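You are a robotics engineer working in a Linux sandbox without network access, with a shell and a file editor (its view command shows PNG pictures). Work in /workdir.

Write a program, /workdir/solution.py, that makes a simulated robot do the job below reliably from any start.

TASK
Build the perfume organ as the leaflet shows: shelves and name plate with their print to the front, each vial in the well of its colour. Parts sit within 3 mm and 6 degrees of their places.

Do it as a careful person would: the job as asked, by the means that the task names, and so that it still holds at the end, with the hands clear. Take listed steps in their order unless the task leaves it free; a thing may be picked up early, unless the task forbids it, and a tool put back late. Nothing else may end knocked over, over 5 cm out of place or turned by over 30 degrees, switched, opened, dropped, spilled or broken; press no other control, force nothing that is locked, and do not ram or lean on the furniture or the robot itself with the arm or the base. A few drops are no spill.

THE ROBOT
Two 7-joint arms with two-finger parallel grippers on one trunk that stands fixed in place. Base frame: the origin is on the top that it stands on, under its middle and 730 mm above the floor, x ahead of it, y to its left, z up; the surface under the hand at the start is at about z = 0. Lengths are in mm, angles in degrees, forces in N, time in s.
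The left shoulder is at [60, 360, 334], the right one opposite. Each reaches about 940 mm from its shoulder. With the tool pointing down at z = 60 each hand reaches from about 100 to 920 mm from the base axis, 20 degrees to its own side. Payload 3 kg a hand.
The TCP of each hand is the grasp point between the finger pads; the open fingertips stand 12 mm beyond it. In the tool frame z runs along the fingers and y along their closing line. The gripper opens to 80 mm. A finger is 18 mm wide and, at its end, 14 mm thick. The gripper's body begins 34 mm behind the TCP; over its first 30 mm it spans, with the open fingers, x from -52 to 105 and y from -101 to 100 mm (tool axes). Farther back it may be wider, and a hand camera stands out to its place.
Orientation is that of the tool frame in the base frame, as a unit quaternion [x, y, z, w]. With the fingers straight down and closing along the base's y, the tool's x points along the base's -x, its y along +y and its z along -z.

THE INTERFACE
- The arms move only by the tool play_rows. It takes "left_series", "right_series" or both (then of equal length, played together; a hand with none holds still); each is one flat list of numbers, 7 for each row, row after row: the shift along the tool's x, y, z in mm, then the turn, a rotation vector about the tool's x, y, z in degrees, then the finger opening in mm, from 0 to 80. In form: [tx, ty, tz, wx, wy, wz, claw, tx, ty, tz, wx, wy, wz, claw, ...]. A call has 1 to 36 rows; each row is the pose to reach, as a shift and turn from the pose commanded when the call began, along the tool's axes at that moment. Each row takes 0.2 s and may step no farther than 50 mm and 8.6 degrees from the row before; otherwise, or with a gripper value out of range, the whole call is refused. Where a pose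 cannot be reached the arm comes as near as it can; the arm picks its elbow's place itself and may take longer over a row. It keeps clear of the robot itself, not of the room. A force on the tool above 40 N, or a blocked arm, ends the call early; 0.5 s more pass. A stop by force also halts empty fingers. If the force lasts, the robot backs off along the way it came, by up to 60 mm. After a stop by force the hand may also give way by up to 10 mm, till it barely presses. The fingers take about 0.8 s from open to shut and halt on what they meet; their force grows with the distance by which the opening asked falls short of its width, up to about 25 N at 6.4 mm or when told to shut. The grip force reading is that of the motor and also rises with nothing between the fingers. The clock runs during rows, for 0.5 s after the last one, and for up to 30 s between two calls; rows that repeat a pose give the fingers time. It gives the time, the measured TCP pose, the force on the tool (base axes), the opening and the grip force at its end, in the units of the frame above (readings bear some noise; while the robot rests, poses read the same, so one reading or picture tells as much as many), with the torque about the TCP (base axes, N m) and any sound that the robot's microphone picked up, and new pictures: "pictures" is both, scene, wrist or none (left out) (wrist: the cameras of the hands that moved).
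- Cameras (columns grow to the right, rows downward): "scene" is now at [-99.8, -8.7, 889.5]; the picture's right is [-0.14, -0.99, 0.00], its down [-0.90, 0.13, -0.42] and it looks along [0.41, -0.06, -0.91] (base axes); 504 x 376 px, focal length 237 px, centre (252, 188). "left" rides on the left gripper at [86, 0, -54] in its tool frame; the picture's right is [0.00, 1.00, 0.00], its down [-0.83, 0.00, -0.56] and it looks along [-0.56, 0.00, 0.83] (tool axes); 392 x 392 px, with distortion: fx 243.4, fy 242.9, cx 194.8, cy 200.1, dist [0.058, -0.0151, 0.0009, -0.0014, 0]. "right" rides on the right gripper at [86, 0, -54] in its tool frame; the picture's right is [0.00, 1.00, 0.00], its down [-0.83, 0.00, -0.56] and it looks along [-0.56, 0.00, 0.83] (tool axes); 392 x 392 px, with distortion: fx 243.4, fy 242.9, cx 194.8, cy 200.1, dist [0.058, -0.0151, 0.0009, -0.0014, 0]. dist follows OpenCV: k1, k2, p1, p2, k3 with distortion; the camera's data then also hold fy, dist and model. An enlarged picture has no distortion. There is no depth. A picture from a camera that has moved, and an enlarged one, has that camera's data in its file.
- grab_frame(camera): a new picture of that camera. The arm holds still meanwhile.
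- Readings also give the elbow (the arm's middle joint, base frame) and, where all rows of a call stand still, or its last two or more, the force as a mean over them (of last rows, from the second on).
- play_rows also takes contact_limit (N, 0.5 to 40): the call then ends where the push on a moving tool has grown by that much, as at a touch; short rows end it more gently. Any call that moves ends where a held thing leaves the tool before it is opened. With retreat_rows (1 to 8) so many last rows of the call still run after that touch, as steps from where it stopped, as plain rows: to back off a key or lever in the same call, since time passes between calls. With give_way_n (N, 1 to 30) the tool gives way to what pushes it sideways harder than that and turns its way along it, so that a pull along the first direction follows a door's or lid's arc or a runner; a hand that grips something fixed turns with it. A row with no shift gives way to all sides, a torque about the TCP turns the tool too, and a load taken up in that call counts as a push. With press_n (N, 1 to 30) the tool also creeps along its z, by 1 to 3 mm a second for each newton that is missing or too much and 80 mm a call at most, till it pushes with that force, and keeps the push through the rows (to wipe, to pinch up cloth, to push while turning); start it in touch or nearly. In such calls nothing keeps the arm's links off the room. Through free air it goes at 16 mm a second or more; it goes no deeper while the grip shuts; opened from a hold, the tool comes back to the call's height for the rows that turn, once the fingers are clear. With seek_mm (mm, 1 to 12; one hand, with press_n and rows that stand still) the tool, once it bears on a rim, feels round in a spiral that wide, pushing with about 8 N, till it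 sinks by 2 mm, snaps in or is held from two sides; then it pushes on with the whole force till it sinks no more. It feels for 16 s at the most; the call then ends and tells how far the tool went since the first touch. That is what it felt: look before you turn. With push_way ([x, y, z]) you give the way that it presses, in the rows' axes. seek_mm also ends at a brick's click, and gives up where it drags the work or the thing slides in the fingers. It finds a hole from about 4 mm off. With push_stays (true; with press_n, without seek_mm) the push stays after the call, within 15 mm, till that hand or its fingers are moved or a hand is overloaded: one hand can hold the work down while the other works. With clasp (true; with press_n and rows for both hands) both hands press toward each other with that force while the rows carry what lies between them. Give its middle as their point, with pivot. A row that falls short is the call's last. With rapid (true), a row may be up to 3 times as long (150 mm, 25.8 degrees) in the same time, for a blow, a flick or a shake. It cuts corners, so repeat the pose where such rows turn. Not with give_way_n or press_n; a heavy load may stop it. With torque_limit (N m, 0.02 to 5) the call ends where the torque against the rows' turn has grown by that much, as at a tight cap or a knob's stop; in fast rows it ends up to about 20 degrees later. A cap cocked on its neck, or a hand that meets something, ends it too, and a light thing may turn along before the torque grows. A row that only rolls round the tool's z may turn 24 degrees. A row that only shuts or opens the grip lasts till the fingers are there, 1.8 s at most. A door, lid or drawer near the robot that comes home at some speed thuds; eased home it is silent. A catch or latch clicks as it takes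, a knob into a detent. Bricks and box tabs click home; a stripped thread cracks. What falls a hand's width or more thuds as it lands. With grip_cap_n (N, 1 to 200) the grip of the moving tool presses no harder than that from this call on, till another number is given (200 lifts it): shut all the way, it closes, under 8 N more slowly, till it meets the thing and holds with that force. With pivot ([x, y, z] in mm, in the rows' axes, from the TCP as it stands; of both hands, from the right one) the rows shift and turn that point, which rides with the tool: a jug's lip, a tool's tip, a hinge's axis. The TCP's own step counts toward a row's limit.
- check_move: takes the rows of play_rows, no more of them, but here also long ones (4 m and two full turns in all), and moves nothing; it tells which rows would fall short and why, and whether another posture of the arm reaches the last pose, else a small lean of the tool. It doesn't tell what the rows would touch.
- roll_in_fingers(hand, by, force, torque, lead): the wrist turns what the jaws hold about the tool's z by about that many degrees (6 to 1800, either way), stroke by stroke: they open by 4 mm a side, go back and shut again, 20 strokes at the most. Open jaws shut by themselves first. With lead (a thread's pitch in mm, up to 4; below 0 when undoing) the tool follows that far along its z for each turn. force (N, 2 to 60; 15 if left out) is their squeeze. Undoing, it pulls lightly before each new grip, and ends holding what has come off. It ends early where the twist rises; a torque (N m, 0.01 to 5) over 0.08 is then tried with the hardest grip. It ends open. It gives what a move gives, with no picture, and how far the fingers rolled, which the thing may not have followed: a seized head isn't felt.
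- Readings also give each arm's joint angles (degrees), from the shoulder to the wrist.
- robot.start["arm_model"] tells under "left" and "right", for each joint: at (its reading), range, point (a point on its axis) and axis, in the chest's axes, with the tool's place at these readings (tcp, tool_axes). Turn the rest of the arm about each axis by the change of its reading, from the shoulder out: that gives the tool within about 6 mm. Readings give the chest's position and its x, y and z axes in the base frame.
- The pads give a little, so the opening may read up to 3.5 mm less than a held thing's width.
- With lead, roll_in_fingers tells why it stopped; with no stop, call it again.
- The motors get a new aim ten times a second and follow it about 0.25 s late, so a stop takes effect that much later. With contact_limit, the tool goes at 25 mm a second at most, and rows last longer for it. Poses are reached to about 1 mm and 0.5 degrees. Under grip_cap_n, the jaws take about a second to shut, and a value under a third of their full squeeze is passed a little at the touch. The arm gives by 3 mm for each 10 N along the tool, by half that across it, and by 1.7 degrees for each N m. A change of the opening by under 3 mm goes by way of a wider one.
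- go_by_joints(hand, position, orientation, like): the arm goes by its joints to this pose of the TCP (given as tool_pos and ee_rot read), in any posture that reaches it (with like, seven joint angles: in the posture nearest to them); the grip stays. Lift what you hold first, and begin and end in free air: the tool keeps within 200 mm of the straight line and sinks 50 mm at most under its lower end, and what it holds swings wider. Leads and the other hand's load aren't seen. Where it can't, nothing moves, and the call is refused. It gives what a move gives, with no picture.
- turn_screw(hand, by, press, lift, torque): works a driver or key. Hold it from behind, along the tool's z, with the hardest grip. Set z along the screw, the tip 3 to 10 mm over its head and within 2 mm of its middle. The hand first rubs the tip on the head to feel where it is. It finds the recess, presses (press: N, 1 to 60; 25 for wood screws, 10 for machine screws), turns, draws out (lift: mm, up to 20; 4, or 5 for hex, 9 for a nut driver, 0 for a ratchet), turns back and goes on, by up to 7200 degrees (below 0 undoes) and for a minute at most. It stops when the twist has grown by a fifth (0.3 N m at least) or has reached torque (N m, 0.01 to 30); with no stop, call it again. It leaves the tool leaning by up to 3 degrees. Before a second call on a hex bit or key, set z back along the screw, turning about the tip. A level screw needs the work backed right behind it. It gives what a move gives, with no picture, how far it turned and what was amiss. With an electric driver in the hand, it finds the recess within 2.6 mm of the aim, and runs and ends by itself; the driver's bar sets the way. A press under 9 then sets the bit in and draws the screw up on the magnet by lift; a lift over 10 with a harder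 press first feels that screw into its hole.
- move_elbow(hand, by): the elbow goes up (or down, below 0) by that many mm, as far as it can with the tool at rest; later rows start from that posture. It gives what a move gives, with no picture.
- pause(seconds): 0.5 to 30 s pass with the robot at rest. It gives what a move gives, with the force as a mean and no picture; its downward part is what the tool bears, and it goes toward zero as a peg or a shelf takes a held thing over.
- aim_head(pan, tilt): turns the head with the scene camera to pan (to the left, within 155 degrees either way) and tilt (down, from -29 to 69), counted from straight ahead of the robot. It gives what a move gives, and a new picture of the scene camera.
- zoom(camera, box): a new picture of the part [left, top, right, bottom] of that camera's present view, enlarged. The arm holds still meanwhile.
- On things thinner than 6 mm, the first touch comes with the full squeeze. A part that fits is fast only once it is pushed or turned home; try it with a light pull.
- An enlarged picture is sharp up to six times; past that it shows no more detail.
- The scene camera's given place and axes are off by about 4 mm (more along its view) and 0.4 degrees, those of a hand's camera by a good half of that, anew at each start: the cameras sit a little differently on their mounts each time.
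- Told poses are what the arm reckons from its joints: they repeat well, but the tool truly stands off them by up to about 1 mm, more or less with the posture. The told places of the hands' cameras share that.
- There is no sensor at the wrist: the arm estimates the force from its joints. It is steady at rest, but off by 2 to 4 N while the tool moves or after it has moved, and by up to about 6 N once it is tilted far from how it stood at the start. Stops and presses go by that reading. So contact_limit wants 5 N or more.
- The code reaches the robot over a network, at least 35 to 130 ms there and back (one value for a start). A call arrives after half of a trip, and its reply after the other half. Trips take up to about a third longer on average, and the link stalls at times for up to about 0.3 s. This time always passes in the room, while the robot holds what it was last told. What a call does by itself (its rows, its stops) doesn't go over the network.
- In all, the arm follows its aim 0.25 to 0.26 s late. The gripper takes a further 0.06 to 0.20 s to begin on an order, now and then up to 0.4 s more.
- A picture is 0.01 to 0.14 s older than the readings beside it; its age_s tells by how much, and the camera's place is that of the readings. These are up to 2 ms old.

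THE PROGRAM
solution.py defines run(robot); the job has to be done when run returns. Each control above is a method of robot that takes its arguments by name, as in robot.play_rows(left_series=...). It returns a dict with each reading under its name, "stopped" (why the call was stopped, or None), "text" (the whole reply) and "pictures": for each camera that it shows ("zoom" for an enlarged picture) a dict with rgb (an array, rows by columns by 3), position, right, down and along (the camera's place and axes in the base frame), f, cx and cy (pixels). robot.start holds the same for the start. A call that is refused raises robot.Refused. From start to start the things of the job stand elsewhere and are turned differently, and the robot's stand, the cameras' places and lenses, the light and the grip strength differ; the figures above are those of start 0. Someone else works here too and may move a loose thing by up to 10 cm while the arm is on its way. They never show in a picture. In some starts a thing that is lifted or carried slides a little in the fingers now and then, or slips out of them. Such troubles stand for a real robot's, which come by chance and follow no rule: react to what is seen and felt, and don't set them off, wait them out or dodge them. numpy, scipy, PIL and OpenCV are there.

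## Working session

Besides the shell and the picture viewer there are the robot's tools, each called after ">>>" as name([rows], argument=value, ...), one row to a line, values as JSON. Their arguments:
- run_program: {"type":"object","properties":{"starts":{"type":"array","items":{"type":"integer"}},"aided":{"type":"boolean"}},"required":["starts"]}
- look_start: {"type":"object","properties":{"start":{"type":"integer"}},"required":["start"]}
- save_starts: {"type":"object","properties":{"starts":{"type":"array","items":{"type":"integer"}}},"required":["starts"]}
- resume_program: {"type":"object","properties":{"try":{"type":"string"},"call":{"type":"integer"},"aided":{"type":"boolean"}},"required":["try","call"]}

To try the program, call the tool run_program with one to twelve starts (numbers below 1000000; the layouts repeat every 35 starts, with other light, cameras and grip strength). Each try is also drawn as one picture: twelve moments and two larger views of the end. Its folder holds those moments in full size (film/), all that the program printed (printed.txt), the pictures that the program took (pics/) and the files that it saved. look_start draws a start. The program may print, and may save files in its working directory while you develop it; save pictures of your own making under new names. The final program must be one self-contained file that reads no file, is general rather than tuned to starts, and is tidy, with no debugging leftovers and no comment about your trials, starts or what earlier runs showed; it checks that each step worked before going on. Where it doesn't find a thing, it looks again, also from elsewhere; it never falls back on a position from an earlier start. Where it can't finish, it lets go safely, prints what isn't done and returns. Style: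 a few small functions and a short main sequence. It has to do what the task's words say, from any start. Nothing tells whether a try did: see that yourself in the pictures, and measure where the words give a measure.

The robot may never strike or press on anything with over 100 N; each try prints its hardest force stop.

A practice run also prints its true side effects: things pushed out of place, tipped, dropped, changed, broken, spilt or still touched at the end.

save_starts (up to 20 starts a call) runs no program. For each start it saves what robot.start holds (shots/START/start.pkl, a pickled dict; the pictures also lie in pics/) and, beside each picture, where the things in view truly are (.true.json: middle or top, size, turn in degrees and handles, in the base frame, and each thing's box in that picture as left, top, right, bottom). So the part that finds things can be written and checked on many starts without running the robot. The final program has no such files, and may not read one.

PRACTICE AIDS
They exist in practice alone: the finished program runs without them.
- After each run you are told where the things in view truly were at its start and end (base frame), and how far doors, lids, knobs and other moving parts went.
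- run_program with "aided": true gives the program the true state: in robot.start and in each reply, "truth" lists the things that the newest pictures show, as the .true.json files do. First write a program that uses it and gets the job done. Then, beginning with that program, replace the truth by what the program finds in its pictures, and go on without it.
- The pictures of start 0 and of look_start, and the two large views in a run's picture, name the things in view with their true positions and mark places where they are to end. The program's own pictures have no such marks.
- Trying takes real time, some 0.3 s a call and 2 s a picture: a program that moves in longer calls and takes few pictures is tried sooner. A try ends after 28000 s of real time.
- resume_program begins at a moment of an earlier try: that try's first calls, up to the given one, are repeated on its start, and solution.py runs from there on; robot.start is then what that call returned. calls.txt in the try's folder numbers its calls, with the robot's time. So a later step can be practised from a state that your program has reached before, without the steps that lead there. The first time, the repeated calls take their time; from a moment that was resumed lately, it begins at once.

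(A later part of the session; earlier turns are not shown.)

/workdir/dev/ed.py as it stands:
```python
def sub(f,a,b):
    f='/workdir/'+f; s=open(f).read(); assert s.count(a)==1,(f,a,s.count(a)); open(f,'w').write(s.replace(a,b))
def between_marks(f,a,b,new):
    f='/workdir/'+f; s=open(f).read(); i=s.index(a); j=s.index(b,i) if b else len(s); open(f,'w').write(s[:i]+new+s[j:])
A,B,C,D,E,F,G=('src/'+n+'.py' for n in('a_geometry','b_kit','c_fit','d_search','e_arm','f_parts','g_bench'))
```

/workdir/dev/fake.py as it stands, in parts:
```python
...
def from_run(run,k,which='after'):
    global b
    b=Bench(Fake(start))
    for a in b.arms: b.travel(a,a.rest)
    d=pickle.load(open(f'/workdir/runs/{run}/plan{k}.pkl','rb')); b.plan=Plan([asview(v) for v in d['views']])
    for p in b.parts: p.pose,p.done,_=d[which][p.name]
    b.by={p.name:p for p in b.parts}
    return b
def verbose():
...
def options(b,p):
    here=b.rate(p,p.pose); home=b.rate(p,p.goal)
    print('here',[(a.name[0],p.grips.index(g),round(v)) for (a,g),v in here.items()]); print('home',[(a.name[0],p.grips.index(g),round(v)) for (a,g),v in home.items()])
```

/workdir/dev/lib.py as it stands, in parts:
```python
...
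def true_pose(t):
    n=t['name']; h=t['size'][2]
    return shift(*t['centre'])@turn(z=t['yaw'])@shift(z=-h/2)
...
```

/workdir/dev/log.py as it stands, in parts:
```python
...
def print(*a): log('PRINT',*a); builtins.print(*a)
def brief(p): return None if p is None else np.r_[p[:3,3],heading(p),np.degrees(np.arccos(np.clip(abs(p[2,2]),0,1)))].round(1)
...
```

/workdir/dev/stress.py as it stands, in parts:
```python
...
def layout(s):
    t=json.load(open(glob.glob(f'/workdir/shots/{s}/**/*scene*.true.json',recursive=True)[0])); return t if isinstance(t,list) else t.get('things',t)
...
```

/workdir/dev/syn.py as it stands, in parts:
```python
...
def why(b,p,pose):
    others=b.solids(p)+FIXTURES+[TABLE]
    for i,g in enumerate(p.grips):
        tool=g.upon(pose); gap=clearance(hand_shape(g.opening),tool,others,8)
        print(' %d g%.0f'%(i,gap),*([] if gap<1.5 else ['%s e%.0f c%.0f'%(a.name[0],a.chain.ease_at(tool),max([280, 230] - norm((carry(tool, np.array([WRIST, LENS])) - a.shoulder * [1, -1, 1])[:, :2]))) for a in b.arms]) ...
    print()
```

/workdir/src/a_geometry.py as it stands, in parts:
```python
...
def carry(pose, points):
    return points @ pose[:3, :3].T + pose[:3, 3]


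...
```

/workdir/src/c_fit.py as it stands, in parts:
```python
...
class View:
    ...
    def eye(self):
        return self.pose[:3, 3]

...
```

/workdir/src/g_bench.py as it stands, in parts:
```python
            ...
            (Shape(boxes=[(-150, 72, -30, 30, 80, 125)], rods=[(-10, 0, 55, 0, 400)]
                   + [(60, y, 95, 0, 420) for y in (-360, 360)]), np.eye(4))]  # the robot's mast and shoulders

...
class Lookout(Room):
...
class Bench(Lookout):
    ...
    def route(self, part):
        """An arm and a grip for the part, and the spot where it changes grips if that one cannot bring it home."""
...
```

>>> run_program(starts=[1,2,3,9,12,13,16,18])

```text
start 1: the program ran to its end; ended at 669 s after 405 calls; force stops 0; side effects: none; picture: runs/038_start1/film.png
truly, at the start (base frame, mm): organ base middle [375.0, -14.0, 8.0], turned -91.0 degrees; stepped side middle [364.0, -360.0, 52.0], turned -88.0 degrees; stepped side middle [366.0, -406.0, 52.0], turned -88.0 degrees; green organ shelf middle [345.0, 284.0, 20.0], turned -88.0 degrees; black essence vial middle [432.0, -254.0, 43.0], turned -88.0 degrees; red essence vial middle [286.0, -205.0, 43.0], turned -88.0 degrees; blue essence vial middle [362.0, -312.0, 43.0], turned -88.0 degrees; pink organ shelf middle [415.0, 287.0, 20.0], turned -88.0 degrees; pink essence vial middle [430.0, -199.0, 43.0], turned -88.0 degrees; purple essence vial middle [290.0, -315.0, 43.0], turned -88.0 degrees; white essence vial middle [360.0, -257.0, 43.0], turned -88.0 degrees; cream organ shelf middle [246.0, 306.0, 20.0], turned 92.0 degrees; yellow essence vial middle [358.0, -202.0, 43.0], turned -88.0 degrees; orange essence vial middle [434.0, -309.0, 43.0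], turned -88.0 degrees; green essence vial middle [288.0, -260.0, 43.0], turned -88.0 degrees; name plate middle [485.0, 290.0, 21.0], turned -88.0 degrees
truly, at the end (base frame, mm): organ base middle [375.0, -14.0, 8.0], turned -91.0 degrees; stepped side middle [389.0, -109.0, 54.0], turned -91.0 degrees; stepped side middle [393.0, 80.0, 54.0], turned -91.0 degrees; green organ shelf middle [320.0, 41.0, 33.0], turned -77.0 degrees; black essence vial middle [432.0, -254.0, 43.0], turned -88.0 degrees; red essence vial middle [286.0, -205.0, 43.0], turned -88.0 degrees; blue essence vial middle [362.0, -312.0, 43.0], turned -88.0 degrees; pink organ shelf middle [391.0, -14.0, 68.0], turned -91.0 degrees; pink essence vial middle [430.0, -199.0, 43.0], turned -88.0 degrees; purple essence vial middle [290.0, -315.0, 43.0], turned -88.0 degrees; white essence vial middle [360.0, -257.0, 43.0], turned -88.0 degrees; cream organ shelf middle [435.0, -15.0, 96.0], turned -91.0 degrees; yellow essence vial middle [358.0, -202.0, 43.0], turned -88.0 degrees; orange essence vial middle [434.0, -309.0, 43.0], turned -88.0 degrees; green essence vial middle [288.0, -260.0, 43.0], turned -88.0 degrees; name plate middle [485.0, 290.0, 21.0], turned -88.0 degrees
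dropped cream shelf
dropped rose shelf
dropped teal shelf
the teal shelf is not to be seen
the teal shelf is not to be seen
the teal shelf is not to be seen
the teal shelf is not to be seen
enough

start 2: the program ran to its end; ended at 598 s after 280 calls; force stops 0; side effects: none; picture: runs/038_start2/film.png
truly, at the start (base frame, mm): organ base middle [390.0, -15.0, 8.0], turned -90.0 degrees; stepped side middle [370.0, -364.0, 52.0], turned -84.0 degrees; stepped side middle [374.0, -410.0, 52.0], turned -84.0 degrees; green organ shelf middle [348.0, 265.0, 20.0], turned -90.0 degrees; black essence vial middle [430.0, -254.0, 43.0], turned -84.0 degrees; red essence vial middle [281.0, -214.0, 43.0], turned -84.0 degrees; blue essence vial middle [365.0, -316.0, 43.0], turned -84.0 degrees; pink organ shelf middle [418.0, 265.0, 20.0], turned -90.0 degrees; pink essence vial middle [425.0, -199.0, 43.0], turned -84.0 degrees; purple essence vial middle [293.0, -324.0, 43.0], turned -84.0 degrees; white essence vial middle [359.0, -262.0, 43.0], turned -84.0 degrees; cream organ shelf middle [180.0, 84.0, 8.0], turned 75.0 degrees; yellow essence vial middle [353.0, -207.0, 43.0], turned -84.0 degrees; orange essence vial middle [436.0, -309.0, 43.0], turned -84.0 degrees; green essence vial middle [287.0, -269.0, 43.0], turned -84.0 degrees; name plate middle [488.0, 265.0, 21.0], turned -90.0 degrees
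truly, at the end (base frame, mm): organ base middle [390.0, -15.0, 8.0], turned -90.0 degrees; stepped side middle [406.0, 81.0, 54.0], turned -90.0 degrees; stepped side middle [407.0, -110.0, 54.0], turned -90.0 degrees; green organ shelf middle [348.0, 265.0, 20.0], turned -90.0 degrees; black essence vial middle [430.0, -254.0, 43.0], turned -84.0 degrees; red essence vial middle [281.0, -214.0, 43.0], turned -84.0 degrees; blue essence vial middle [365.0, -316.0, 43.0], turned -84.0 degrees; pink organ shelf middle [418.0, 265.0, 20.0], turned -90.0 degrees; pink essence vial middle [425.0, -199.0, 43.0], turned -84.0 degrees; purple essence vial middle [293.0, -324.0, 43.0], turned -84.0 degrees; white essence vial middle [359.0, -262.0, 43.0], turned -84.0 degrees; cream organ shelf middle [401.0, 10.0, 41.0], turned -51.0 degrees; yellow essence vial middle [353.0, -207.0, 43.0], turned -84.0 degrees; orange essence vial middle [436.0, -309.0, 43.0], turned -84.0 degrees; green essence vial middle [287.0, -269.0, 43.0], turned -84.0 degrees; name plate middle [488.0, 265.0, 21.0], turned -90.0 degrees
dropped cream shelf
the cream shelf is not to be seen
the cream shelf is not to be seen
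the cream shelf is not to be seen
the cream shelf is not to be seen
the cream shelf is not to be seen
not done: ['cream shelf', 'rose shelf', 'teal shelf', 'yellow vial', 'orange vial', 'green vial', 'pink vial', 'purple vial', 'white vial', 'black vial', 'red vial', 'blue vial', 'name plate']

start 3: the program ran to its end; ended at 622 s after 328 calls; force stops 0; side effects: none; picture: runs/038_start3/film.png
truly, at the start (base frame, mm): organ base middle [339.0, -41.0, 8.0], turned 1.0 degrees; stepped side middle [355.0, -356.0, 52.0], turned -92.0 degrees; stepped side middle [353.0, -402.0, 52.0], turned -92.0 degrees; green organ shelf middle [348.0, 265.0, 20.0], turned -90.0 degrees; black essence vial middle [431.0, -256.0, 43.0], turned -92.0 degrees; red essence vial middle [290.0, -195.0, 43.0], turned -92.0 degrees; blue essence vial middle [357.0, -308.0, 43.0], turned -92.0 degrees; pink organ shelf middle [418.0, 265.0, 20.0], turned -90.0 degrees; pink essence vial middle [433.0, -201.0, 43.0], turned -92.0 degrees; purple essence vial middle [285.0, -305.0, 43.0], turned -92.0 degrees; white essence vial middle [359.0, -253.0, 43.0], turned -92.0 degrees; cream organ shelf middle [214.0, 185.0, 16.0], turned -68.0 degrees; yellow essence vial middle [361.0, -198.0, 43.0], turned -92.0 degrees; orange essence vial middle [429.0, -311.0, 43.0], turned -92.0 degrees; green essence vial middle [287.0, -250.0, 43.0], turned -92.0 degrees; name plate middle [488.0, 265.0, 21.0], turned -90.0 degrees
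truly, at the end (base frame, mm): 
dropped cream shelf
stopped in row 5 (right hand): the force on the tool changed by as much as was asked; the commanded pose now lies on the row's line, as far along as the tool got
stopped in row 4 (left hand): the force on the tool changed by as much as was asked; the commanded pose now lies on the row's line, as far along as the tool got
stopped in row 5 (left hand): the force on the tool changed by as much as was asked; the commanded pose now lies on the row's line, as far along as the tool got
stopped in row 4 (right hand): the force on the tool changed by as much as was asked; the commanded pose now lies on the row's line, as far along as the tool got
stopped in row 5 (right hand): the force on the tool changed by as much as was asked; the commanded pose now lies on the row's line, as far along as the tool got
not done: ['cream shelf', 'rose shelf', 'teal shelf', 'yellow vial', 'orange vial', 'green vial', 'pink vial', 'purple vial', 'white vial', 'black vial', 'red vial', 'blue vial', 'name plate']

start 9: the program ran to its end; ended at 746 s after 410 calls; force stops 0; side effects: none; picture: runs/038_start9/film.png
truly, at the start (base frame, mm): organ base middle [380.0, -10.0, 8.0], turned -90.0 degrees; stepped side middle [355.0, -340.0, 52.0], turned -95.0 degrees; stepped side middle [351.0, -386.0, 52.0], turned -95.0 degrees; green organ shelf middle [303.0, 230.0, 20.0], turned 98.0 degrees; black essence vial middle [436.0, -244.0, 43.0], turned -95.0 degrees; red essence vial middle [298.0, -176.0, 43.0], turned -95.0 degrees; blue essence vial middle [359.0, -292.0, 43.0], turned -95.0 degrees; pink organ shelf middle [406.0, 289.0, 20.0], turned 76.0 degrees; pink essence vial middle [441.0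, -189.0, 43.0], turned -95.0 degrees; purple essence vial middle [288.0, -286.0, 43.0], turned -95.0 degrees; white essence vial middle [364.0, -237.0, 43.0], turned -95.0 degrees; cream organ shelf middle [207.0, 128.0, 8.0], turned -84.0 degrees; yellow essence vial middle [369.0, -183.0, 43.0], turned -95.0 degrees; orange essence vial middle [431.0, -299.0, 43.0], turned -95.0 degrees; green essence vial middle [293.0, -231.0, 43.0], turned -95.0 degrees; name plate middle [486.0, 264.0, 21.0], turned -91.0 degrees
truly, at the end (base frame, mm): organ base middle [380.0, -10.0, 8.0], turned -90.0 degrees; stepped side middle [396.0, 85.0, 54.0], turned -90.0 degrees; stepped side middle [396.0, -105.0, 54.0], turned -90.0 degrees; green organ shelf middle [303.0, 230.0, 20.0], turned 98.0 degrees; black essence vial middle [436.0, -244.0, 43.0], turned -95.0 degrees; red essence vial middle [298.0, -176.0, 43.0], turned -95.0 degrees; blue essence vial middle [359.0, -292.0, 43.0], turned -95.0 degrees; pink organ shelf middle [298.0, 46.0, 24.0], turned -52.0 degrees; pink essence vial middle [441.0, -189.0, 43.0], turned -95.0 degrees; purple essence vial middle [288.0, -286.0, 43.0], turned -95.0 degrees; white essence vial middle [364.0, -237.0, 43.0], turned -95.0 degrees; cream organ shelf middle [440.0, -11.0, 96.0], turned -90.0 degrees; yellow essence vial middle [369.0, -183.0, 43.0], turned -95.0 degrees; orange essence vial middle [431.0, -299.0, 43.0], turned -95.0 degrees; green essence vial middle [293.0, -231.0, 43.0], turned -95.0 degrees; name plate middle [486.0, 264.0, 21.0], turned -91.0 degrees
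dropped cream shelf
the cream shelf is not where it was
dropped rose shelf
the rose shelf is not to be seen
the rose shelf is not to be seen
the rose shelf is not to be seen
the rose shelf is not to be seen
enough

start 12: the program ran to its end; ended at 679 s after 362 calls; force stops 0; side effects: none; picture: runs/038_start12/film.png
truly, at the start (base frame, mm): organ base middle [416.0, -28.0, 8.0], turned -85.0 degrees; stepped side middle [363.0, -357.0, 52.0], turned -92.0 degrees; stepped side middle [361.0, -403.0, 52.0], turned -92.0 degrees; green organ shelf middle [338.0, 258.0, 20.0], turned -88.0 degrees; black essence vial middle [439.0, -257.0, 43.0], turned -92.0 degrees; red essence vial middle [297.0, -197.0, 43.0], turned -92.0 degrees; blue essence vial middle [365.0, -309.0, 43.0], turned -92.0 degrees; pink organ shelf middle [407.0, 261.0, 20.0], turned -88.0 degrees; pink essence vial middle [441.0, -202.0, 43.0], turned -92.0 degrees; purple essence vial middle [293.0, -306.0, 43.0], turned -92.0 degrees; white essence vial middle [367.0, -254.0, 43.0], turned -92.0 degrees; cream organ shelf middle [206.0, 327.0, 16.0], turned -67.0 degrees; yellow essence vial middle [369.0, -199.0, 43.0], turned -92.0 degrees; orange essence vial middle [437.0, -312.0, 43.0], turned -92.0 degrees; green essence vial middle [295.0, -252.0, 43.0], turned -92.0 degrees; name plate middle [477.0, 264.0, 21.0], turned -88.0 degrees
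truly, at the end (base frame, mm): organ base middle [416.0, -28.0, 8.0], turned -85.0 degrees; stepped side middle [440.0, -121.0, 54.0], turned -84.0 degrees; stepped side middle [423.0, 68.0, 54.0], turned -85.0 degrees; green organ shelf middle [338.0, 258.0, 20.0], turned -87.0 degrees; black essence vial middle [439.0, -257.0, 43.0], turned -92.0 degrees; red essence vial middle [297.0, -197.0, 43.0], turned -92.0 degrees; blue essence vial middle [365.0, -309.0, 43.0], turned -92.0 degrees; pink organ shelf middle [432.0, 147.0, 55.0], turned -99.0 degrees; pink essence vial middle [441.0, -202.0, 43.0], turned -92.0 degrees; purple essence vial middle [293.0, -306.0, 43.0], turned -92.0 degrees; white essence vial middle [367.0, -254.0, 43.0], turned -92.0 degrees; cream organ shelf middle [475.0, -22.0, 96.0], turned -85.0 degrees; yellow essence vial middle [369.0, -199.0, 43.0], turned -92.0 degrees; orange essence vial middle [437.0, -312.0, 43.0], turned -92.0 degrees; green essence vial middle [295.0, -252.0, 43.0], turned -92.0 degrees; name plate middle [477.0, 264.0, 21.0], turned -88.0 degrees
dropped cream shelf
dropped rose shelf
the rose shelf is not where it was
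the rose shelf is not to be seen
the rose shelf is not where it was
the rose shelf is not where it was
the rose shelf is not to be seen
enough

start 13: the program ran to its end; ended at 531 s after 298 calls; force stops 0; side effects: none; picture: runs/038_start13/film.png
truly, at the start (base frame, mm): organ base middle [407.0, -1.0, 8.0], turned -94.0 degrees; stepped side middle [337.0, -336.0, 52.0], turned -96.0 degrees; stepped side middle [333.0, -382.0, 52.0], turned -96.0 degrees; green organ shelf middle [348.0, 265.0, 20.0], turned -90.0 degrees; black essence vial middle [419.0, -241.0, 43.0], turned -96.0 degrees; red essence vial middle [282.0, -172.0, 43.0], turned -96.0 degrees; blue essence vial middle [342.0, -288.0, 43.0], turned -96.0 degrees; pink organ shelf middle [408.0, 264.0, 20.0], turned 90.0 degrees; pink essence vial middle [425.0, -186.0, 43.0], turned -96.0 degrees; purple essence vial middle [271.0, -281.0, 43.0], turned -96.0 degrees; white essence vial middle [348.0, -234.0, 43.0], turned -96.0 degrees; cream organ shelf middle [202.0, 21.0, 8.0], turned -96.0 degrees; yellow essence vial middle [353.0, -179.0, 43.0], turned -96.0 degrees; orange essence vial middle [414.0, -296.0, 43.0], turned -96.0 degrees; green essence vial middle [276.0, -226.0, 43.0], turned -96.0 degrees; name plate middle [488.0, 265.0, 21.0], turned -90.0 degrees
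truly, at the end (base frame, mm): 
dropped cream shelf
stopped in row 4 (right hand): the force on the tool changed by as much as was asked; the commanded pose now lies on the row's line, as far along as the tool got
stopped in row 5 (left hand): the force on the tool changed by as much as was asked; the commanded pose now lies on the row's line, as far along as the tool got
stopped in row 5 (right hand): the force on the tool changed by as much as was asked; the commanded pose now lies on the row's line, as far along as the tool got
stopped in row 5 (left hand): the force on the tool changed by as much as was asked; the commanded pose now lies on the row's line, as far along as the tool got
stopped in row 5 (right hand): the force on the tool changed by as much as was asked; the commanded pose now lies on the row's line, as far along as the tool got
not done: ['cream shelf', 'rose shelf', 'teal shelf', 'yellow vial', 'orange vial', 'green vial', 'pink vial', 'purple vial', 'white vial', 'black vial', 'red vial', 'blue vial', 'name plate']

start 16: the program ran to its end; ended at 805 s after 471 calls; force stops 0; side effects: none; picture: runs/038_start16/film.png
truly, at the start (base frame, mm): organ base middle [338.0, -16.0, 8.0], turned 174.0 degrees; stepped side middle [369.0, -370.0, 52.0], turned -91.0 degrees; stepped side middle [369.0, -416.0, 52.0], turned -91.0 degrees; green organ shelf middle [342.0, 285.0, 20.0], turned -89.0 degrees; black essence vial middle [443.0, -268.0, 43.0], turned -91.0 degrees; red essence vial middle [300.0, -211.0, 43.0], turned -91.0 degrees; blue essence vial middle [370.0, -322.0, 43.0], turned -91.0 degrees; pink organ shelf middle [412.0, 286.0, 20.0], turned -89.0 degrees; pink essence vial middle [444.0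, -213.0, 43.0], turned -91.0 degrees; purple essence vial middle [298.0, -321.0, 43.0], turned -91.0 degrees; white essence vial middle [371.0, -267.0, 43.0], turned -91.0 degrees; cream organ shelf middle [245.0, 348.0, 20.0], turned 109.0 degrees; yellow essence vial middle [372.0, -212.0, 43.0], turned -91.0 degrees; orange essence vial middle [442.0, -323.0, 43.0], turned -91.0 degrees; green essence vial middle [299.0, -266.0, 43.0], turned -91.0 degrees; name plate middle [482.0, 287.0, 21.0], turned -89.0 degrees
truly, at the end (base frame, mm): organ base middle [338.0, -16.0, 8.0], turned 174.0 degrees; stepped side middle [241.0, -23.0, 54.0], turned 174.0 degrees; stepped side middle [431.0, -42.0, 54.0], turned 174.0 degrees; green organ shelf middle [367.0, 28.0, 34.0], turned -180.0 degrees; black essence vial middle [443.0, -268.0, 43.0], turned -91.0 degrees; red essence vial middle [300.0, -211.0, 43.0], turned -91.0 degrees; blue essence vial middle [370.0, -322.0, 43.0], turned -91.0 degrees; pink organ shelf middle [337.0, -32.0, 68.0], turned 174.0 degrees; pink essence vial middle [444.0, -213.0, 43.0], turned -91.0 degrees; purple essence vial middle [298.0, -321.0, 43.0], turned -91.0 degrees; white essence vial middle [371.0, -267.0, 43.0], turned -91.0 degrees; cream organ shelf middle [332.0, -76.0, 96.0], turned 174.0 degrees; yellow essence vial middle [372.0, -212.0, 43.0], turned -91.0 degrees; orange essence vial middle [442.0, -323.0, 43.0], turned -91.0 degrees; green essence vial middle [299.0, -266.0, 43.0], turned -91.0 degrees; name plate middle [482.0, 287.0, 21.0], turned -89.0 degrees
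dropped cream shelf
dropped rose shelf
dropped teal shelf
the teal shelf is not where it was
the teal shelf is not to be seen
the teal shelf is not to be seen
the teal shelf is not to be seen
enough

start 18: the program ran to its end; ended at 1164 s after 363 calls; force stops 0; side effects: none; picture: runs/038_start18/film.png
truly, at the start (base frame, mm): organ base middle [327.0, 9.0, 8.0], turned 84.0 degrees; stepped side middle [388.0, -335.0, 52.0], turned -92.0 degrees; stepped side middle [387.0, -381.0, 52.0], turned -92.0 degrees; green organ shelf middle [342.0, 284.0, 20.0], turned -90.0 degrees; black essence vial middle [463.0, -234.0, 43.0], turned -92.0 degrees; red essence vial middle [321.0, -175.0, 43.0], turned -92.0 degrees; blue essence vial middle [390.0, -287.0, 43.0], turned -92.0 degrees; pink organ shelf middle [417.0, 342.0, 20.0], turned -89.0 degrees; pink essence vial middle [465.0, -179.0, 43.0], turned -92.0 degrees; purple essence vial middle [318.0, -285.0, 43.0], turned -92.0 degrees; white essence vial middle [391.0, -232.0, 43.0], turned -92.0 degrees; cream organ shelf middle [216.0, 310.0, 18.0], turned -49.0 degrees; yellow essence vial middle [393.0, -177.0, 43.0], turned -92.0 degrees; orange essence vial middle [462.0, -289.0, 43.0], turned -92.0 degrees; green essence vial middle [319.0, -230.0, 43.0], turned -92.0 degrees; name plate middle [482.0, 283.0, 21.0], turned -90.0 degrees
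truly, at the end (base frame, mm): organ base middle [327.0, 9.0, 8.0], turned 84.0 degrees; stepped side middle [321.0, 106.0, 54.0], turned 84.0 degrees; stepped side middle [301.0, -83.0, 54.0], turned 84.0 degrees; green organ shelf middle [342.0, 284.0, 20.0], turned -90.0 degrees; black essence vial middle [463.0, -234.0, 43.0], turned -92.0 degrees; red essence vial middle [321.0, -175.0, 43.0], turned -92.0 degrees; blue essence vial middle [390.0, -287.0, 43.0], turned -92.0 degrees; pink organ shelf middle [417.0, 342.0, 20.0], turned -89.0 degrees; pink essence vial middle [465.0, -179.0, 43.0], turned -92.0 degrees; purple essence vial middle [318.0, -285.0, 43.0], turned -92.0 degrees; white essence vial middle [391.0, -232.0, 43.0], turned -92.0 degrees; cream organ shelf middle [216.0, 310.0, 18.0], turned -49.0 degrees; yellow essence vial middle [393.0, -177.0, 43.0], turned -92.0 degrees; orange essence vial middle [462.0, -289.0, 43.0], turned -92.0 degrees; green essence vial middle [319.0, -230.0, 43.0], turned -92.0 degrees; name plate middle [482.0, 283.0, 21.0], turned -90.0 degrees
no hand can bring the cream shelf to its place
no hand can bring the cream shelf to its place
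no hand can bring the cream shelf to its place
no hand can bring the cream shelf to its place
no hand can bring the cream shelf to its place
no hand can bring the cream shelf to its place
not done: ['cream shelf', 'rose shelf', 'teal shelf', 'yellow vial', 'orange vial', 'green vial', 'pink vial', 'purple vial', 'white vial', 'black vial', 'red vial', 'blue vial', 'name plate']
```

```bash
cd /workdir; for s in 1 2 3 9 12 13 16; do echo $s $(grep "NOTE DROP" runs/038_start$s/log.txt | cut -c22-70 | tr '\n' ' '); done; python3 - <<'E'
import glob,cv2,numpy as np,re
ims=[]
for s in (1,2,3,9,12,13,16,18):
    f=sorted(glob.glob(f'runs/038_start{s}/plan?.jpg'))[-1]; im=cv2.imread(f)[60:560,170:800] if s!=18 else cv2.imread(f)[100:600,0:630]
    cv2.putText(im,str(s),(5,30),0,1,(0,0,255),2); ims.append(im)
cv2.imwrite('dev/m.png',np.vstack([np.hstack(ims[:2]),np.hstack(ims[2:4])])); cv2.imwrite('dev/m2.png',np.vstack([np.hstack(ims[4:6]),np.hstack(ims[6:8])]))
E
```

```text
1 ROP cream shelf [371. 173. 92.5 11.8 0.6] ROP rose shelf [406. 113.3 124.1 -89.1 0.1] ROP teal shelf [343.2 48.6 98.8 -89.9 0.2]
2 ROP cream shelf [389.8 16. 135.7 -52.1 0.2]
3 ROP cream shelf [311.3 45.6 144. -9.1 3.5]
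9 ROP cream shelf [350.2 54.5 109.8 -87.8 0.4] ROP rose shelf [413.8 70.9 126.5 -39.3 0.4]
12 ROP cream shelf [234.6 173.7 52.3 4. 2.6] ROP rose shelf [421.8 191.6 119.4 -86.7 0.4]
13 ROP cream shelf [447.8 -4.1 158.2 -95. 0.2]
16 ROP cream shelf [198.9 149.7 60.6 96.3 0.3] ROP rose shelf [ 372.4 79.7 103.4 -156. 0. ROP teal shelf [350.8 5.6 117.2 162. 0.5]
```

View /workdir/dev/m.png

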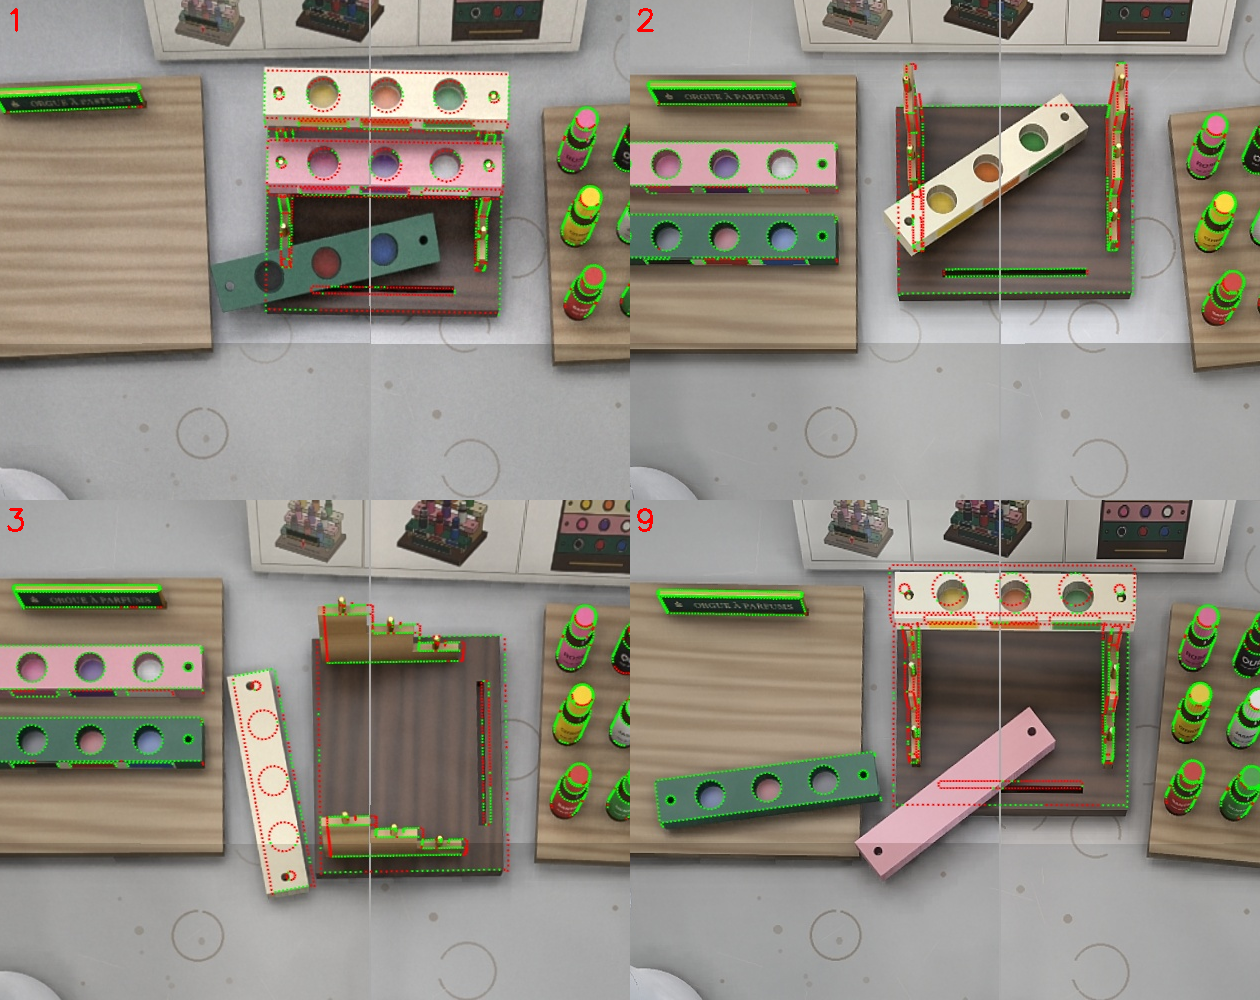

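View /workdir/dev/m2.png

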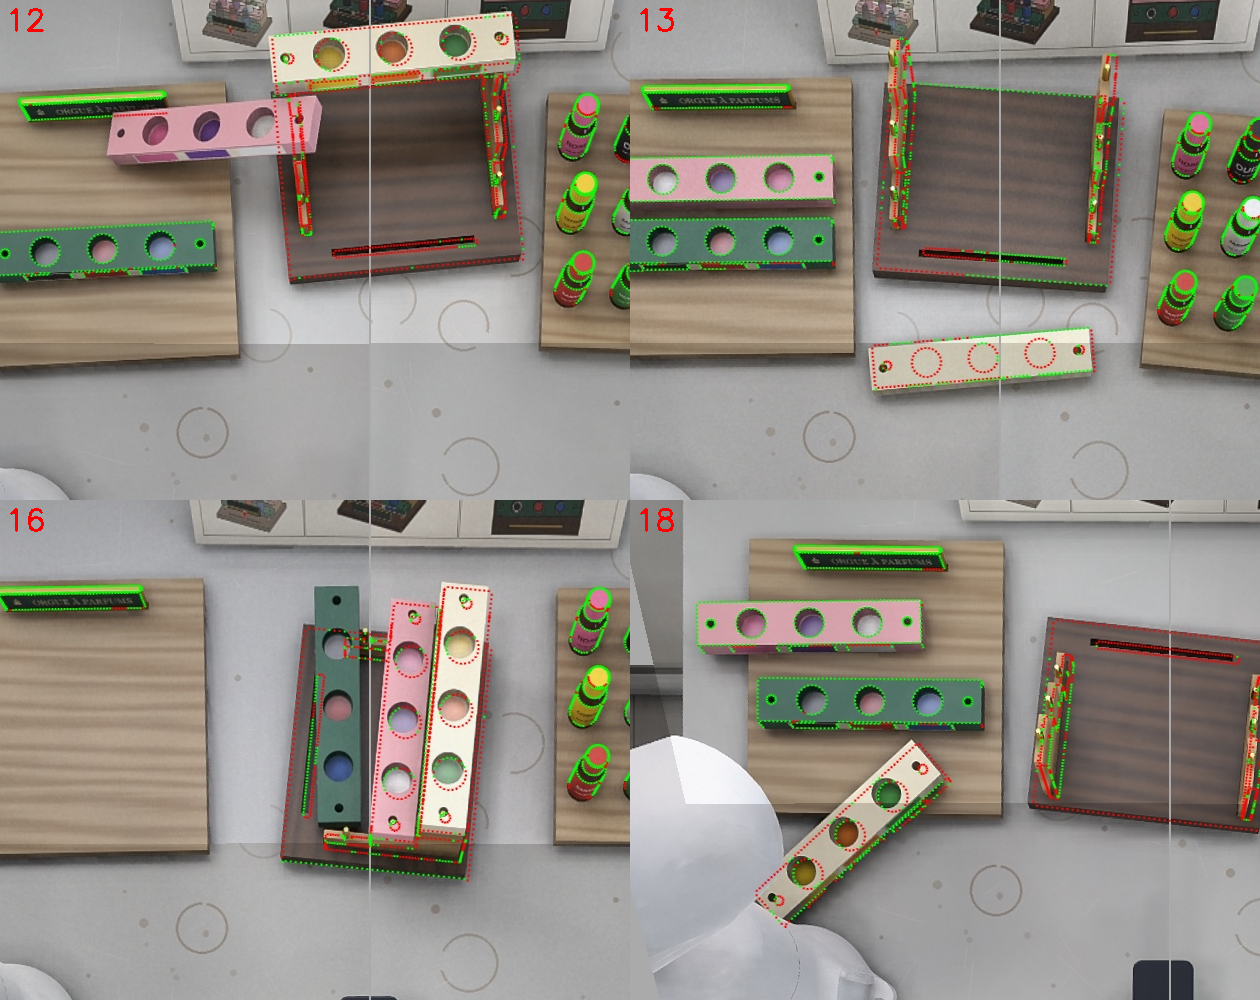

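```bash
cd /workdir/dev; grep -n "route\|check\|seen cream\|NOTE" ../runs/038_start18/log.txt | cut -c1-230 | head -20; ls ../runs/038_start18/plan*.pkl; cat > t47.py <<'E'
from syn import *
import fake
b=from_run('038_start18',2,'after'); p=b.by['cream shelf']; print(brief(p.pose))
Lookout.look_down=lambda s:None
why(b,p,p.pose); options(b,p)
verbose()
try: r=b.route(p); print(r[0].name,p.grips.index(r[1]),r[2])
except Trouble as e: print(e)
E
python3 t47.py 2>&1 | cut -c1-1500 | head -50
```

```text
9: 233   83 #41   NOTE hand plans 2
13: 233   83 #41   seen cream shelf [248.3 264.5   7.9 -51.3   4.2] False
27: 233   83 #41 route left side
63: 329  149 #88 route right side
99: 432  209 #136 route cream shelf
106: 454  218 #146 route cream shelf
108: 530  230 #157   check: right hand would fall short: row 23 (row 23: the arm would meet the other arm; short by 5.0 mm and 0.0 degrees; another posture of the arm reaches the last pose)
109: 532  230 #158   check: right hand would fall short: row 23 (row 23: the arm would meet the other arm; short by 12.0 mm and 0.0 degrees; another posture of the arm reaches the last pose)
110: 534  230 #159   check: right hand would fall short: row 23, 24, 25 (row 23: the arm would meet the other arm; short by 36.0 mm and 0.0 degrees; another posture of the arm reaches the last pose)
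111: 644  230 #169   check: right hand would fall short: row 23 (row 23: the arm would meet the other arm; short by 5.0 mm and 0.0 degrees; another posture of the arm reaches the last pose)
112: 645  230 #170   check: right hand would fall short: row 23 (row 23: the arm would meet the other arm; short by 12.0 mm and 0.0 degrees; another posture of the arm reaches the last pose)
113: 647  230 #171   check: right hand would fall short: row 23, 24, 25 (row 23: the arm would meet the other arm; short by 36.0 mm and 0.0 degrees; another posture of the arm reaches the last pose)
118: 861  346 #185 route cream shelf
119: 981  346 #196   check: right hand would fall short: row 23 (row 23: the arm would meet the other arm; short by 3.0 mm and 0.0 degrees; another posture of the arm reaches the last pose)
120: 983  346 #197   check: right hand would fall short: row 23 (row 23: the arm would meet the other arm; short by 6.0 mm and 0.0 degrees; another posture of the arm reaches the last pose)
121: 985  346 #198   check: right hand would fall short: row 23, 24, 25 (row 23: the arm would meet the other arm; short by 35.0 mm and 0.0 degrees; another posture of the arm reaches the last pose)
128:1375  519 #223 route cream shelf
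135:1639  669 #259 route cream shelf
142:1915  833 #295 route cream shelf
149:2180  996 #331 route cream shelf
../runs/038_start18/plan1.pkl
../runs/038_start18/plan1l.pkl
../runs/038_start18/plan1r.pkl
../runs/038_start18/plan2.pkl
../runs/038_start18/plan3.pkl
../runs/038_start18/plan4.pkl
../runs/038_start18/plan5.pkl
../runs/038_start18/plan6.pkl
[216.88 310.37  10.01 -49.51   4.36  -3.86]
 0 g-39; 1 g-39; 2 g-14; 3 g-14; 4 g1; 5 g8 l e-73 c-369 r e51 c65; 6 g-60; 7 g2 l e-20 c-336 r e43 c-0; 8 g-56; 9 g-28; 10 g-60; 11 g-16; 12 g-56; 13 g7 l e-21 c-336 r e28 c99; 14 g-35; 15 g-10; 16 g-66; 17 g-2; 18 g-87; 19 g-35; 20 g-66; 21 g-33; 22 g-87; 23 g-24; 24 g8 l e-114 c-386 r e54 c94; 25 g8 l e-29 c-346 r e54 c23; 26 g-39; 27 g-11; 28 g-57; 29 g-1; 30 g-39; 31 g8 l e-31 c-346 r e19 c87; 32 g-57; 33 g8 l e6 c-317 r e31 c62; 34 g-71; 35 g-50; 36 g-84; 37 g-37; 38 g-88; 39 g-71; 40 g-84; 41 g-50; 42 g-88; 43 g-37; 44 g8 l e-40 c-364 r e57 c57; 45 g8 l e-9 c-327 r e53 c-15; 46 g-10; 47 g-2; 48 g-58; 49 g8 l e-101 c-364 r e7 c72; 50 g-10; 51 g8 l e-10 c-327 r e21 c53; 52 g-58; 53 g8 l e13 c-302 r e34 c27;
here [('l', 33, 0), ('l', 53, 4), ('r', 5, 5), ('r', 7, 7), ('r', 25, 9), ('r', 33, 0), ('r', 44, 3), ('r', 45, 10), ('r', 49, -8), ('r', 51, 1), ('r', 53, 3)]
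home [('l', 0, 24), ('l', 1, 22), ('l', 2, 22), ('l', 3, 20), ('l', 4, 18), ('l', 5, 10), ('l', 6, 16), ('l', 8, 13), ('l', 11, 11), ('l', 13, 10), ('l', 14, 15), ('l', 15, 12), ('l', 16, 12), ('l', 18, 8), ('l', 20, 3), ('l', 21, 4), ('l', 22, 5), ('l', 23, 10), ('l', 24, 11), ('l', 25, 2), ('l', 26, 12), ('l', 27, 1), ('l', 28, 10), ('l', 31, 3), ('l', 33, 1), ('l', 34, 10), ('l', 35, 9), ('l', 36, 7), ('l', 37, 5), ('l', 38, -2), ('l', 40, 0), ('l', 42, -3), ('l', 43, 5), ('l', 44, 1), ('l', 46, 9), ('l', 48, 5), ('l', 52, -4), ('r', 0, 24), ('r', 1, 22), ('r', 2, 24), ('r', 3, 22), ('r', 4, 7), ('r', 5, 14), ('r', 8, 13), ('r', 9, 18), ('r', 10, 13), ('r', 11, 16), ('r', 13, 13), ('r', 14, 4), ('r', 15, 9), ('r', 18, 6), ('r', 19, 15), ('r', 20, 3), ('r', 21, 12), ('r', 22, 6), ('r', 23, 10), ('r', 24, 8), ('r', 25, 12), ('r', 26, 12), ('r', 27, 10), ('r', 28, 10), ('r', 29, 15), ('r', 30, 12), ('r', 31, 12), ('r', 33, 10), ('r', 35, 4), ('r', 37, 5), ('r', 38, -6), ('r', 39, 4), ('r', 41, 9), ('r', 42, -6), ('r', 43, 5), ('r', 44, 7), ('r', 45, 7), ('r', 46, 9), ('r', 47, 2), ('r', 48, 5), ('r', 49, 10), ('r', 50, 9), ('r', 51, 7), ('r', 52, 5), ('r', 53, 2)]
 fail right None [ 220. -800.  420.  120.] [222.54 300.35  71.14 -48.89] 0.4s None
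    0 1 [15, 15] True 11111111111111111111111111111111111111111111
    100 1 [19, 19] True 1111111111111111111111111111111111111111111
    200 1 [24, 24] True 1111111111111111111111111111111111111111111
 fail right None [ 220. -800.  420.  120.] [222.54 300.35  71.14 -48.89] 0.5s None
    0 1 [15, 15] True 11111111111111111111111111111111111111111111
    100 1 [19, 19] True 1111111111111111111111111111111111111111111
    200 1 [24, 24] True 1111111111111111111111111111111111111111111
 fail right None [ 220. -800.  420.  120.] [222.54 300.35  71.14 -48.89] 0.5s None
    0 1 [15, 15] True 11111111111111111111111111111111111111111111
    100 1 [19, 19] True 1111111111111111111111111111111111111111111
    200 1 [24, 24] True 1111111111111111111111111111111111111111111
 ok right None [ 220. -800.  420.  120.] [251.7  266.21  74.18 -48.89] 0.2s (44, 15)
 fail right 25 [244.55 276.56  60.97 -48.89] [174.  45.  88.  90.] 3.7s None
    0 0 [15, 15] True 00000111110000001110
    100 0 [15, 15] True 00000111110000011111
    200 0 [15, 15] True 00000111110000011111
 fail right None [ 220. -800.  420.  120.] [267.46 247.62  78.54 -49.51] 0.5s None
    0 1 [21, 21] True 11111111111111111111111111111111111111111111
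    100 1 [25, 25] True 1111111111111111111111111111111111111111111
    200 1 [30, 30] True 1111111111111111111111111111111111111111111
 ok right None [ 220. -800.  420.  120.] [251.7  266.21  74.18 -48.89] 0.1s (44, 15)
 fail right 25 [244.55 276.56  60.97 -48.89] [150.  95.  88.  90.] 3.8s None
    0 0 [15, 15] True 00000010000000000111
    100 0 [15, 15] True 00000010000000001111
    200 0 [15, 15] True 00000010000000001111
 fail right None [ 220. -800.  420.  120.] [267.46 247.62  78.54 130.49] 0.6s None
    0 0 [7, 7] True 11111111111111111111111111111111111111111111
 fail right None [ 220. -800.  420.  120.] [222.54 300.35  71.14 -48.89] 0.5s None
    0 1 [15, 15] True 11111111111111111111111111111111111111111111
    100 1 [19, 19] True 1111111111111111111111111111111111111111111
    200 1 [24, 24] True 1111111111111111111111111111111111111111111
 ok right None [ 220. -800.  420.  120.] [277.61 235.86  76.87 -48.89] 0.2s (42, 15)
 fail right 45 [270.46 246.21  63.66 -48.89] [174.  35.  88.  90.] 3.6s None
    0 0 [15, 15] True 00000111100000001110
    100 0 [15, 15] True 00000111100000111111
    200 0 [15, 15] True 00000111100000111111
 ok right None [ 220. -800.  420.  120.] [277.61 235.86  76.87 131.11] 0.1s (42, 22)
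 fail right 51 [270.46 246.21  63.66 131.11] [174.  35.  88. -90.] 3.5s None
    0 0 [22, 22] True 00000111100000001110
    100 0 [19, 19] True 00000111100000111111
    200 0 [15, 15] True 00000111100000111111
 ok right None [ 220. -800.  420.  120.] [277.61 235.86  76.87 -48.89] 0.2s (42, 15)
 fail right 45 [270.46 246.21  63.66 -48.89] [150.  85.  88.  90.] 3.5s None
    0 0 [15, 15] True 00000111110000000111
    100 0 [15, 15] True 00000111110000001111
```

```bash
cd /workdir/dev; cat stress.py many.sh; python3 - <<'E'
from syn import *
for s in range(20):
    out=[]
    for t in layout(s):
        if 'shelf' in t['name']:
            p=true_pose(t); c=carry(p,KIT['cream shelf'].shape.wire); d=np.hypot(c[:,0]-60,c[:,1]-360).min(); m=np.hypot(c[:,0]+10,c[:,1]).min()
            if d<190 or m<190: out.append((t['name'].split()[0],np.round(t['centre']).tolist(),round(t['yaw']),round(d),round(m)))
    print(s,out)
E
```

```text
from fake import *
import json,fake
def layout(s):
    t=json.load(open(glob.glob(f'/workdir/shots/{s}/**/*scene*.true.json',recursive=True)[0])); return t if isinstance(t,list) else t.get('things',t)
class Geo:
    def __init__(s,trays): s.trays=trays
    def bare(s,p,z=0):
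        if z:
            ok=np.zeros(len(p),bool)
            for sh,po in s.trays[:1]: ok|=sh.distance(carry(inv(po),p*[1,1,0]+[0,0,6]))<-3
            for sh,po in s.trays[2:]: ok&=sh.distance(carry(inv(po),p*[1,1,0]+[0,0,15]))>3
            return (ok&(p[:,0]<470)&~((abs(p[:,1])>420)&(p[:,0]<330))).mean()>.99
        ok=(p[:,0]>40)&(p[:,0]<np.where(abs(p[:,1])<260,535,640))&(abs(p[:,1])<470)&~((abs(p[:,1])>420)&(p[:,0]<330))
        for sh,po in s.trays: ok&=sh.distance(carry(inv(po),p*[1,1,0]+[0,0,1]))>3
        return ok.mean()>.96
def reaches(arm,poses):
    o=arm.shoulder*[1,-1,1]
    for p in poses:
        w,l=carry(p,np.array([WRIST,LENS]))
        if norm((w-o)[:2])<222 or norm((l-o)[:2])<170: return False
    return True
Arm.reaches=reaches
def look_down(b): b.call_up(None); b.plan=Geo(b.plan.trays[:2]+[q.solid for q in b.parts if q is b.base or 'shelf' in q.name])
Lookout.look_down=look_down
def make(seed):
    r=np.random.default_rng(seed)
    while 1:
        L,R=layout(r.integers(20)),layout(r.integers(20)); P={}
        for t in L:
            if 'shelf' in t['name']: P[NAMES[t['name'].split()[0]]+' shelf']=true_pose(t)
            if 'plate' in t['name']: P['name plate']=true_pose(t)
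        sides=[true_pose(t) for t in R if 'side' in t['name']]
        for t in R:
            if 'vial' in t['name']: P[t['name'].split()[0]+' vial']=true_pose(t)
        if len(sides)<2 or len(P)<13: continue
        P['left side'],P['right side']=sides
        trays=[(Shape([(-128,128,-138,138,0,12)]),level(P['name plate'])@shift(y=-107,z=-4)),(Shape([(-128,128,-128,128,0,12)]),level(P['white vial'])@shift(45,0,-9))]
        P['base']=shift(r.uniform(200,430),r.uniform(-45,30))@turn(z=90*r.integers(4)+r.uniform(-22,22))
        sol=trays+[(KIT[n].shape,p) for n,p in P.items() if n!='base']+FIXTURES
        if clearance(KIT['base'].shape,P['base'],sol)>10: return P,trays
for seed in range(int(sys.argv[1]),int(sys.argv[2])):
    P,trays=make(seed); b=fake.b=Bench(Fake(start)); out=fake.out=[]
    for a in b.arms: b.travel(a,a.rest)
    for p in b.parts: p.pose=P[p.name]
    b.plan=Geo(trays+[(KIT[n].shape,p) for n,p in P.items() if n=='base' or 'shelf' in n]); pose=b.base.pose; b.survey=b.look_down; b.inspect=lambda arm,part,tool,g:part.pose
    b.make_room(); T=time.time()
    if out: out[:]=['push to %.0f'%b.base.pose[0,3]]; b.plan=Geo(trays+[p.solid for p in b.parts if p is b.base or 'shelf' in p.name])
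    for p in b.parts[1:]:
        fails=0
        for k in range(4):
            t=time.time()
            try:
                arm,g,spot=b.route(p)
                if spot is not None or time.time()-t>8: out.append(f'{p.name} {arm.name[0]}{p.grips.index(g)} {spot is not None and brief(spot)[[0,1,3]]} {time.time()-t:.0f}s')
                b.travel(arm,g.upon(p.pose)@shift(z=-45)); follow(arm,[g.upon(p.pose),shift(z=30)@g.upon(p.pose)]); arm.load=Load(p,g)
                b.travel(arm,shift(z=70)@(p.goal if spot is None else spot)@g.pose); arm.load=None
            except Trouble as e:
                for a in b.arms: a.load=None
                if not fails:
                    fails=1; out.append('retry'); b.plan=Geo(trays+[q.solid for q in b.parts if q is b.base or 'shelf' in q.name]); before=b.base.pose; b.make_room(); after=b.base.pose; b.base.pose=before; b.move_organ(after); continue
                out.append(f'!!! {p.name} {brief(p.pose)[[0,1,3]]}: {e} {time.time()-t:.0f}s')
                for a in b.arms: a.load=None
                break
            if spot is None: break
            p.pose=spot
        p.pose=p.seat; p.done=True
    print(seed,brief(pose)[[0,1,3]].round(),'%.0fs'%(time.time()-T),'; '.join(out),flush=True)
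for s in "$@"; do echo $s; done | xargs -P2 -I{} sh -c 'timeout 280 python3 stress.py {} $(({}+1)) 2>&1 | tail -3'
0 [('green', [184.0, 194.0, 8.0], -91, 120, 192)]
1 [('cream', [246.0, 306.0, 20.0], 92, 163, 310)]
2 [('cream', [180.0, 84.0, 8.0], 75, 210, 143)]
3 [('cream', [214.0, 185.0, 16.0], -68, 125, 256)]
4 [('cream', [199.0, 213.0, 17.0], -149, 177, 189)]
5 [('cream', [218.0, 265.0, 8.0], -92, 140, 257)]
6 [('cream', [259.0, 288.0, 20.0], -81, 164, 319)]
7 [('cream', [224.0, 281.0, 16.0], -81, 129, 287)]
8 [('cream', [207.0, 236.0, 8.0], -91, 129, 233)]
9 [('cream', [207.0, 128.0, 8.0], -84, 171, 208)]
10 [('cream', [209.0, 373.0, 17.0], 118, 117, 367)]
11 [('cream', [218.0, 342.0, 17.0], -140, 94, 302)]
12 [('cream', [206.0, 327.0, 16.0], -67, 101, 324)]
13 [('cream', [202.0, 21.0, 8.0], -96, 265, 188)]
14 [('green', [235.0, 344.0, 19.0], -148, 91, 315), ('cream', [185.0, 92.0, 15.0], -124, 237, 118)]
15 [('cream', [194.0, 272.0, 14.0], 74, 132, 232)]
16 [('cream', [245.0, 348.0, 20.0], 109, 150, 361)]
17 []
18 [('cream', [216.0, 310.0, 18.0], -49, 72, 353)]
19 [('cream', [206.0, 197.0, 8.0], 89, 138, 213)]
```

```bash
cd /workdir/dev; cat > e40.py <<'E'
from ed import *
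sub(G,'''+ [(60, y, 95, 0, 420) for y in (-360, 360)]), np.eye(4))]''','''+ [(60, y, radius, z, 420) for y in (-360, 360) for radius, z in ((66, 0), (95, 150))]), np.eye(4))]''')
E
python3 e40.py; python3 t47.py 2>&1 | grep -v "^   \|^home\|^ 0 g" | cut -c1-200 | head -40
```

```text
[216.88 310.37  10.01 -49.51   4.36  -3.86]
here [('l', 33, 0), ('l', 53, 4), ('r', 5, 5), ('r', 7, 7), ('r', 25, 9), ('r', 33, 0), ('r', 44, 3), ('r', 45, 10), ('r', 49, -8), ('r', 51, 1), ('r', 53, 3)]
 fail right None [ 220. -800.  420.  120.] [222.54 300.35  71.14 -48.89] 0.6s None
 fail right None [ 220. -800.  420.  120.] [222.54 300.35  71.14 -48.89] 0.5s None
 fail right None [ 220. -800.  420.  120.] [222.54 300.35  71.14 -48.89] 0.5s None
 ok right None [ 220. -800.  420.  120.] [251.7  266.21  74.18 -48.89] 0.2s (44, 15)
 ok right 25 [244.55 276.56  60.97 -48.89] [174.  45.  88.  90.] 3.0s (75, 15)
right 25 [[  0.  -1.   0. 174.]
 [  1.   0.   0.   0.]
 [  0.   0.   1.   0.]
 [  0.   0.   0.   1.]]
```

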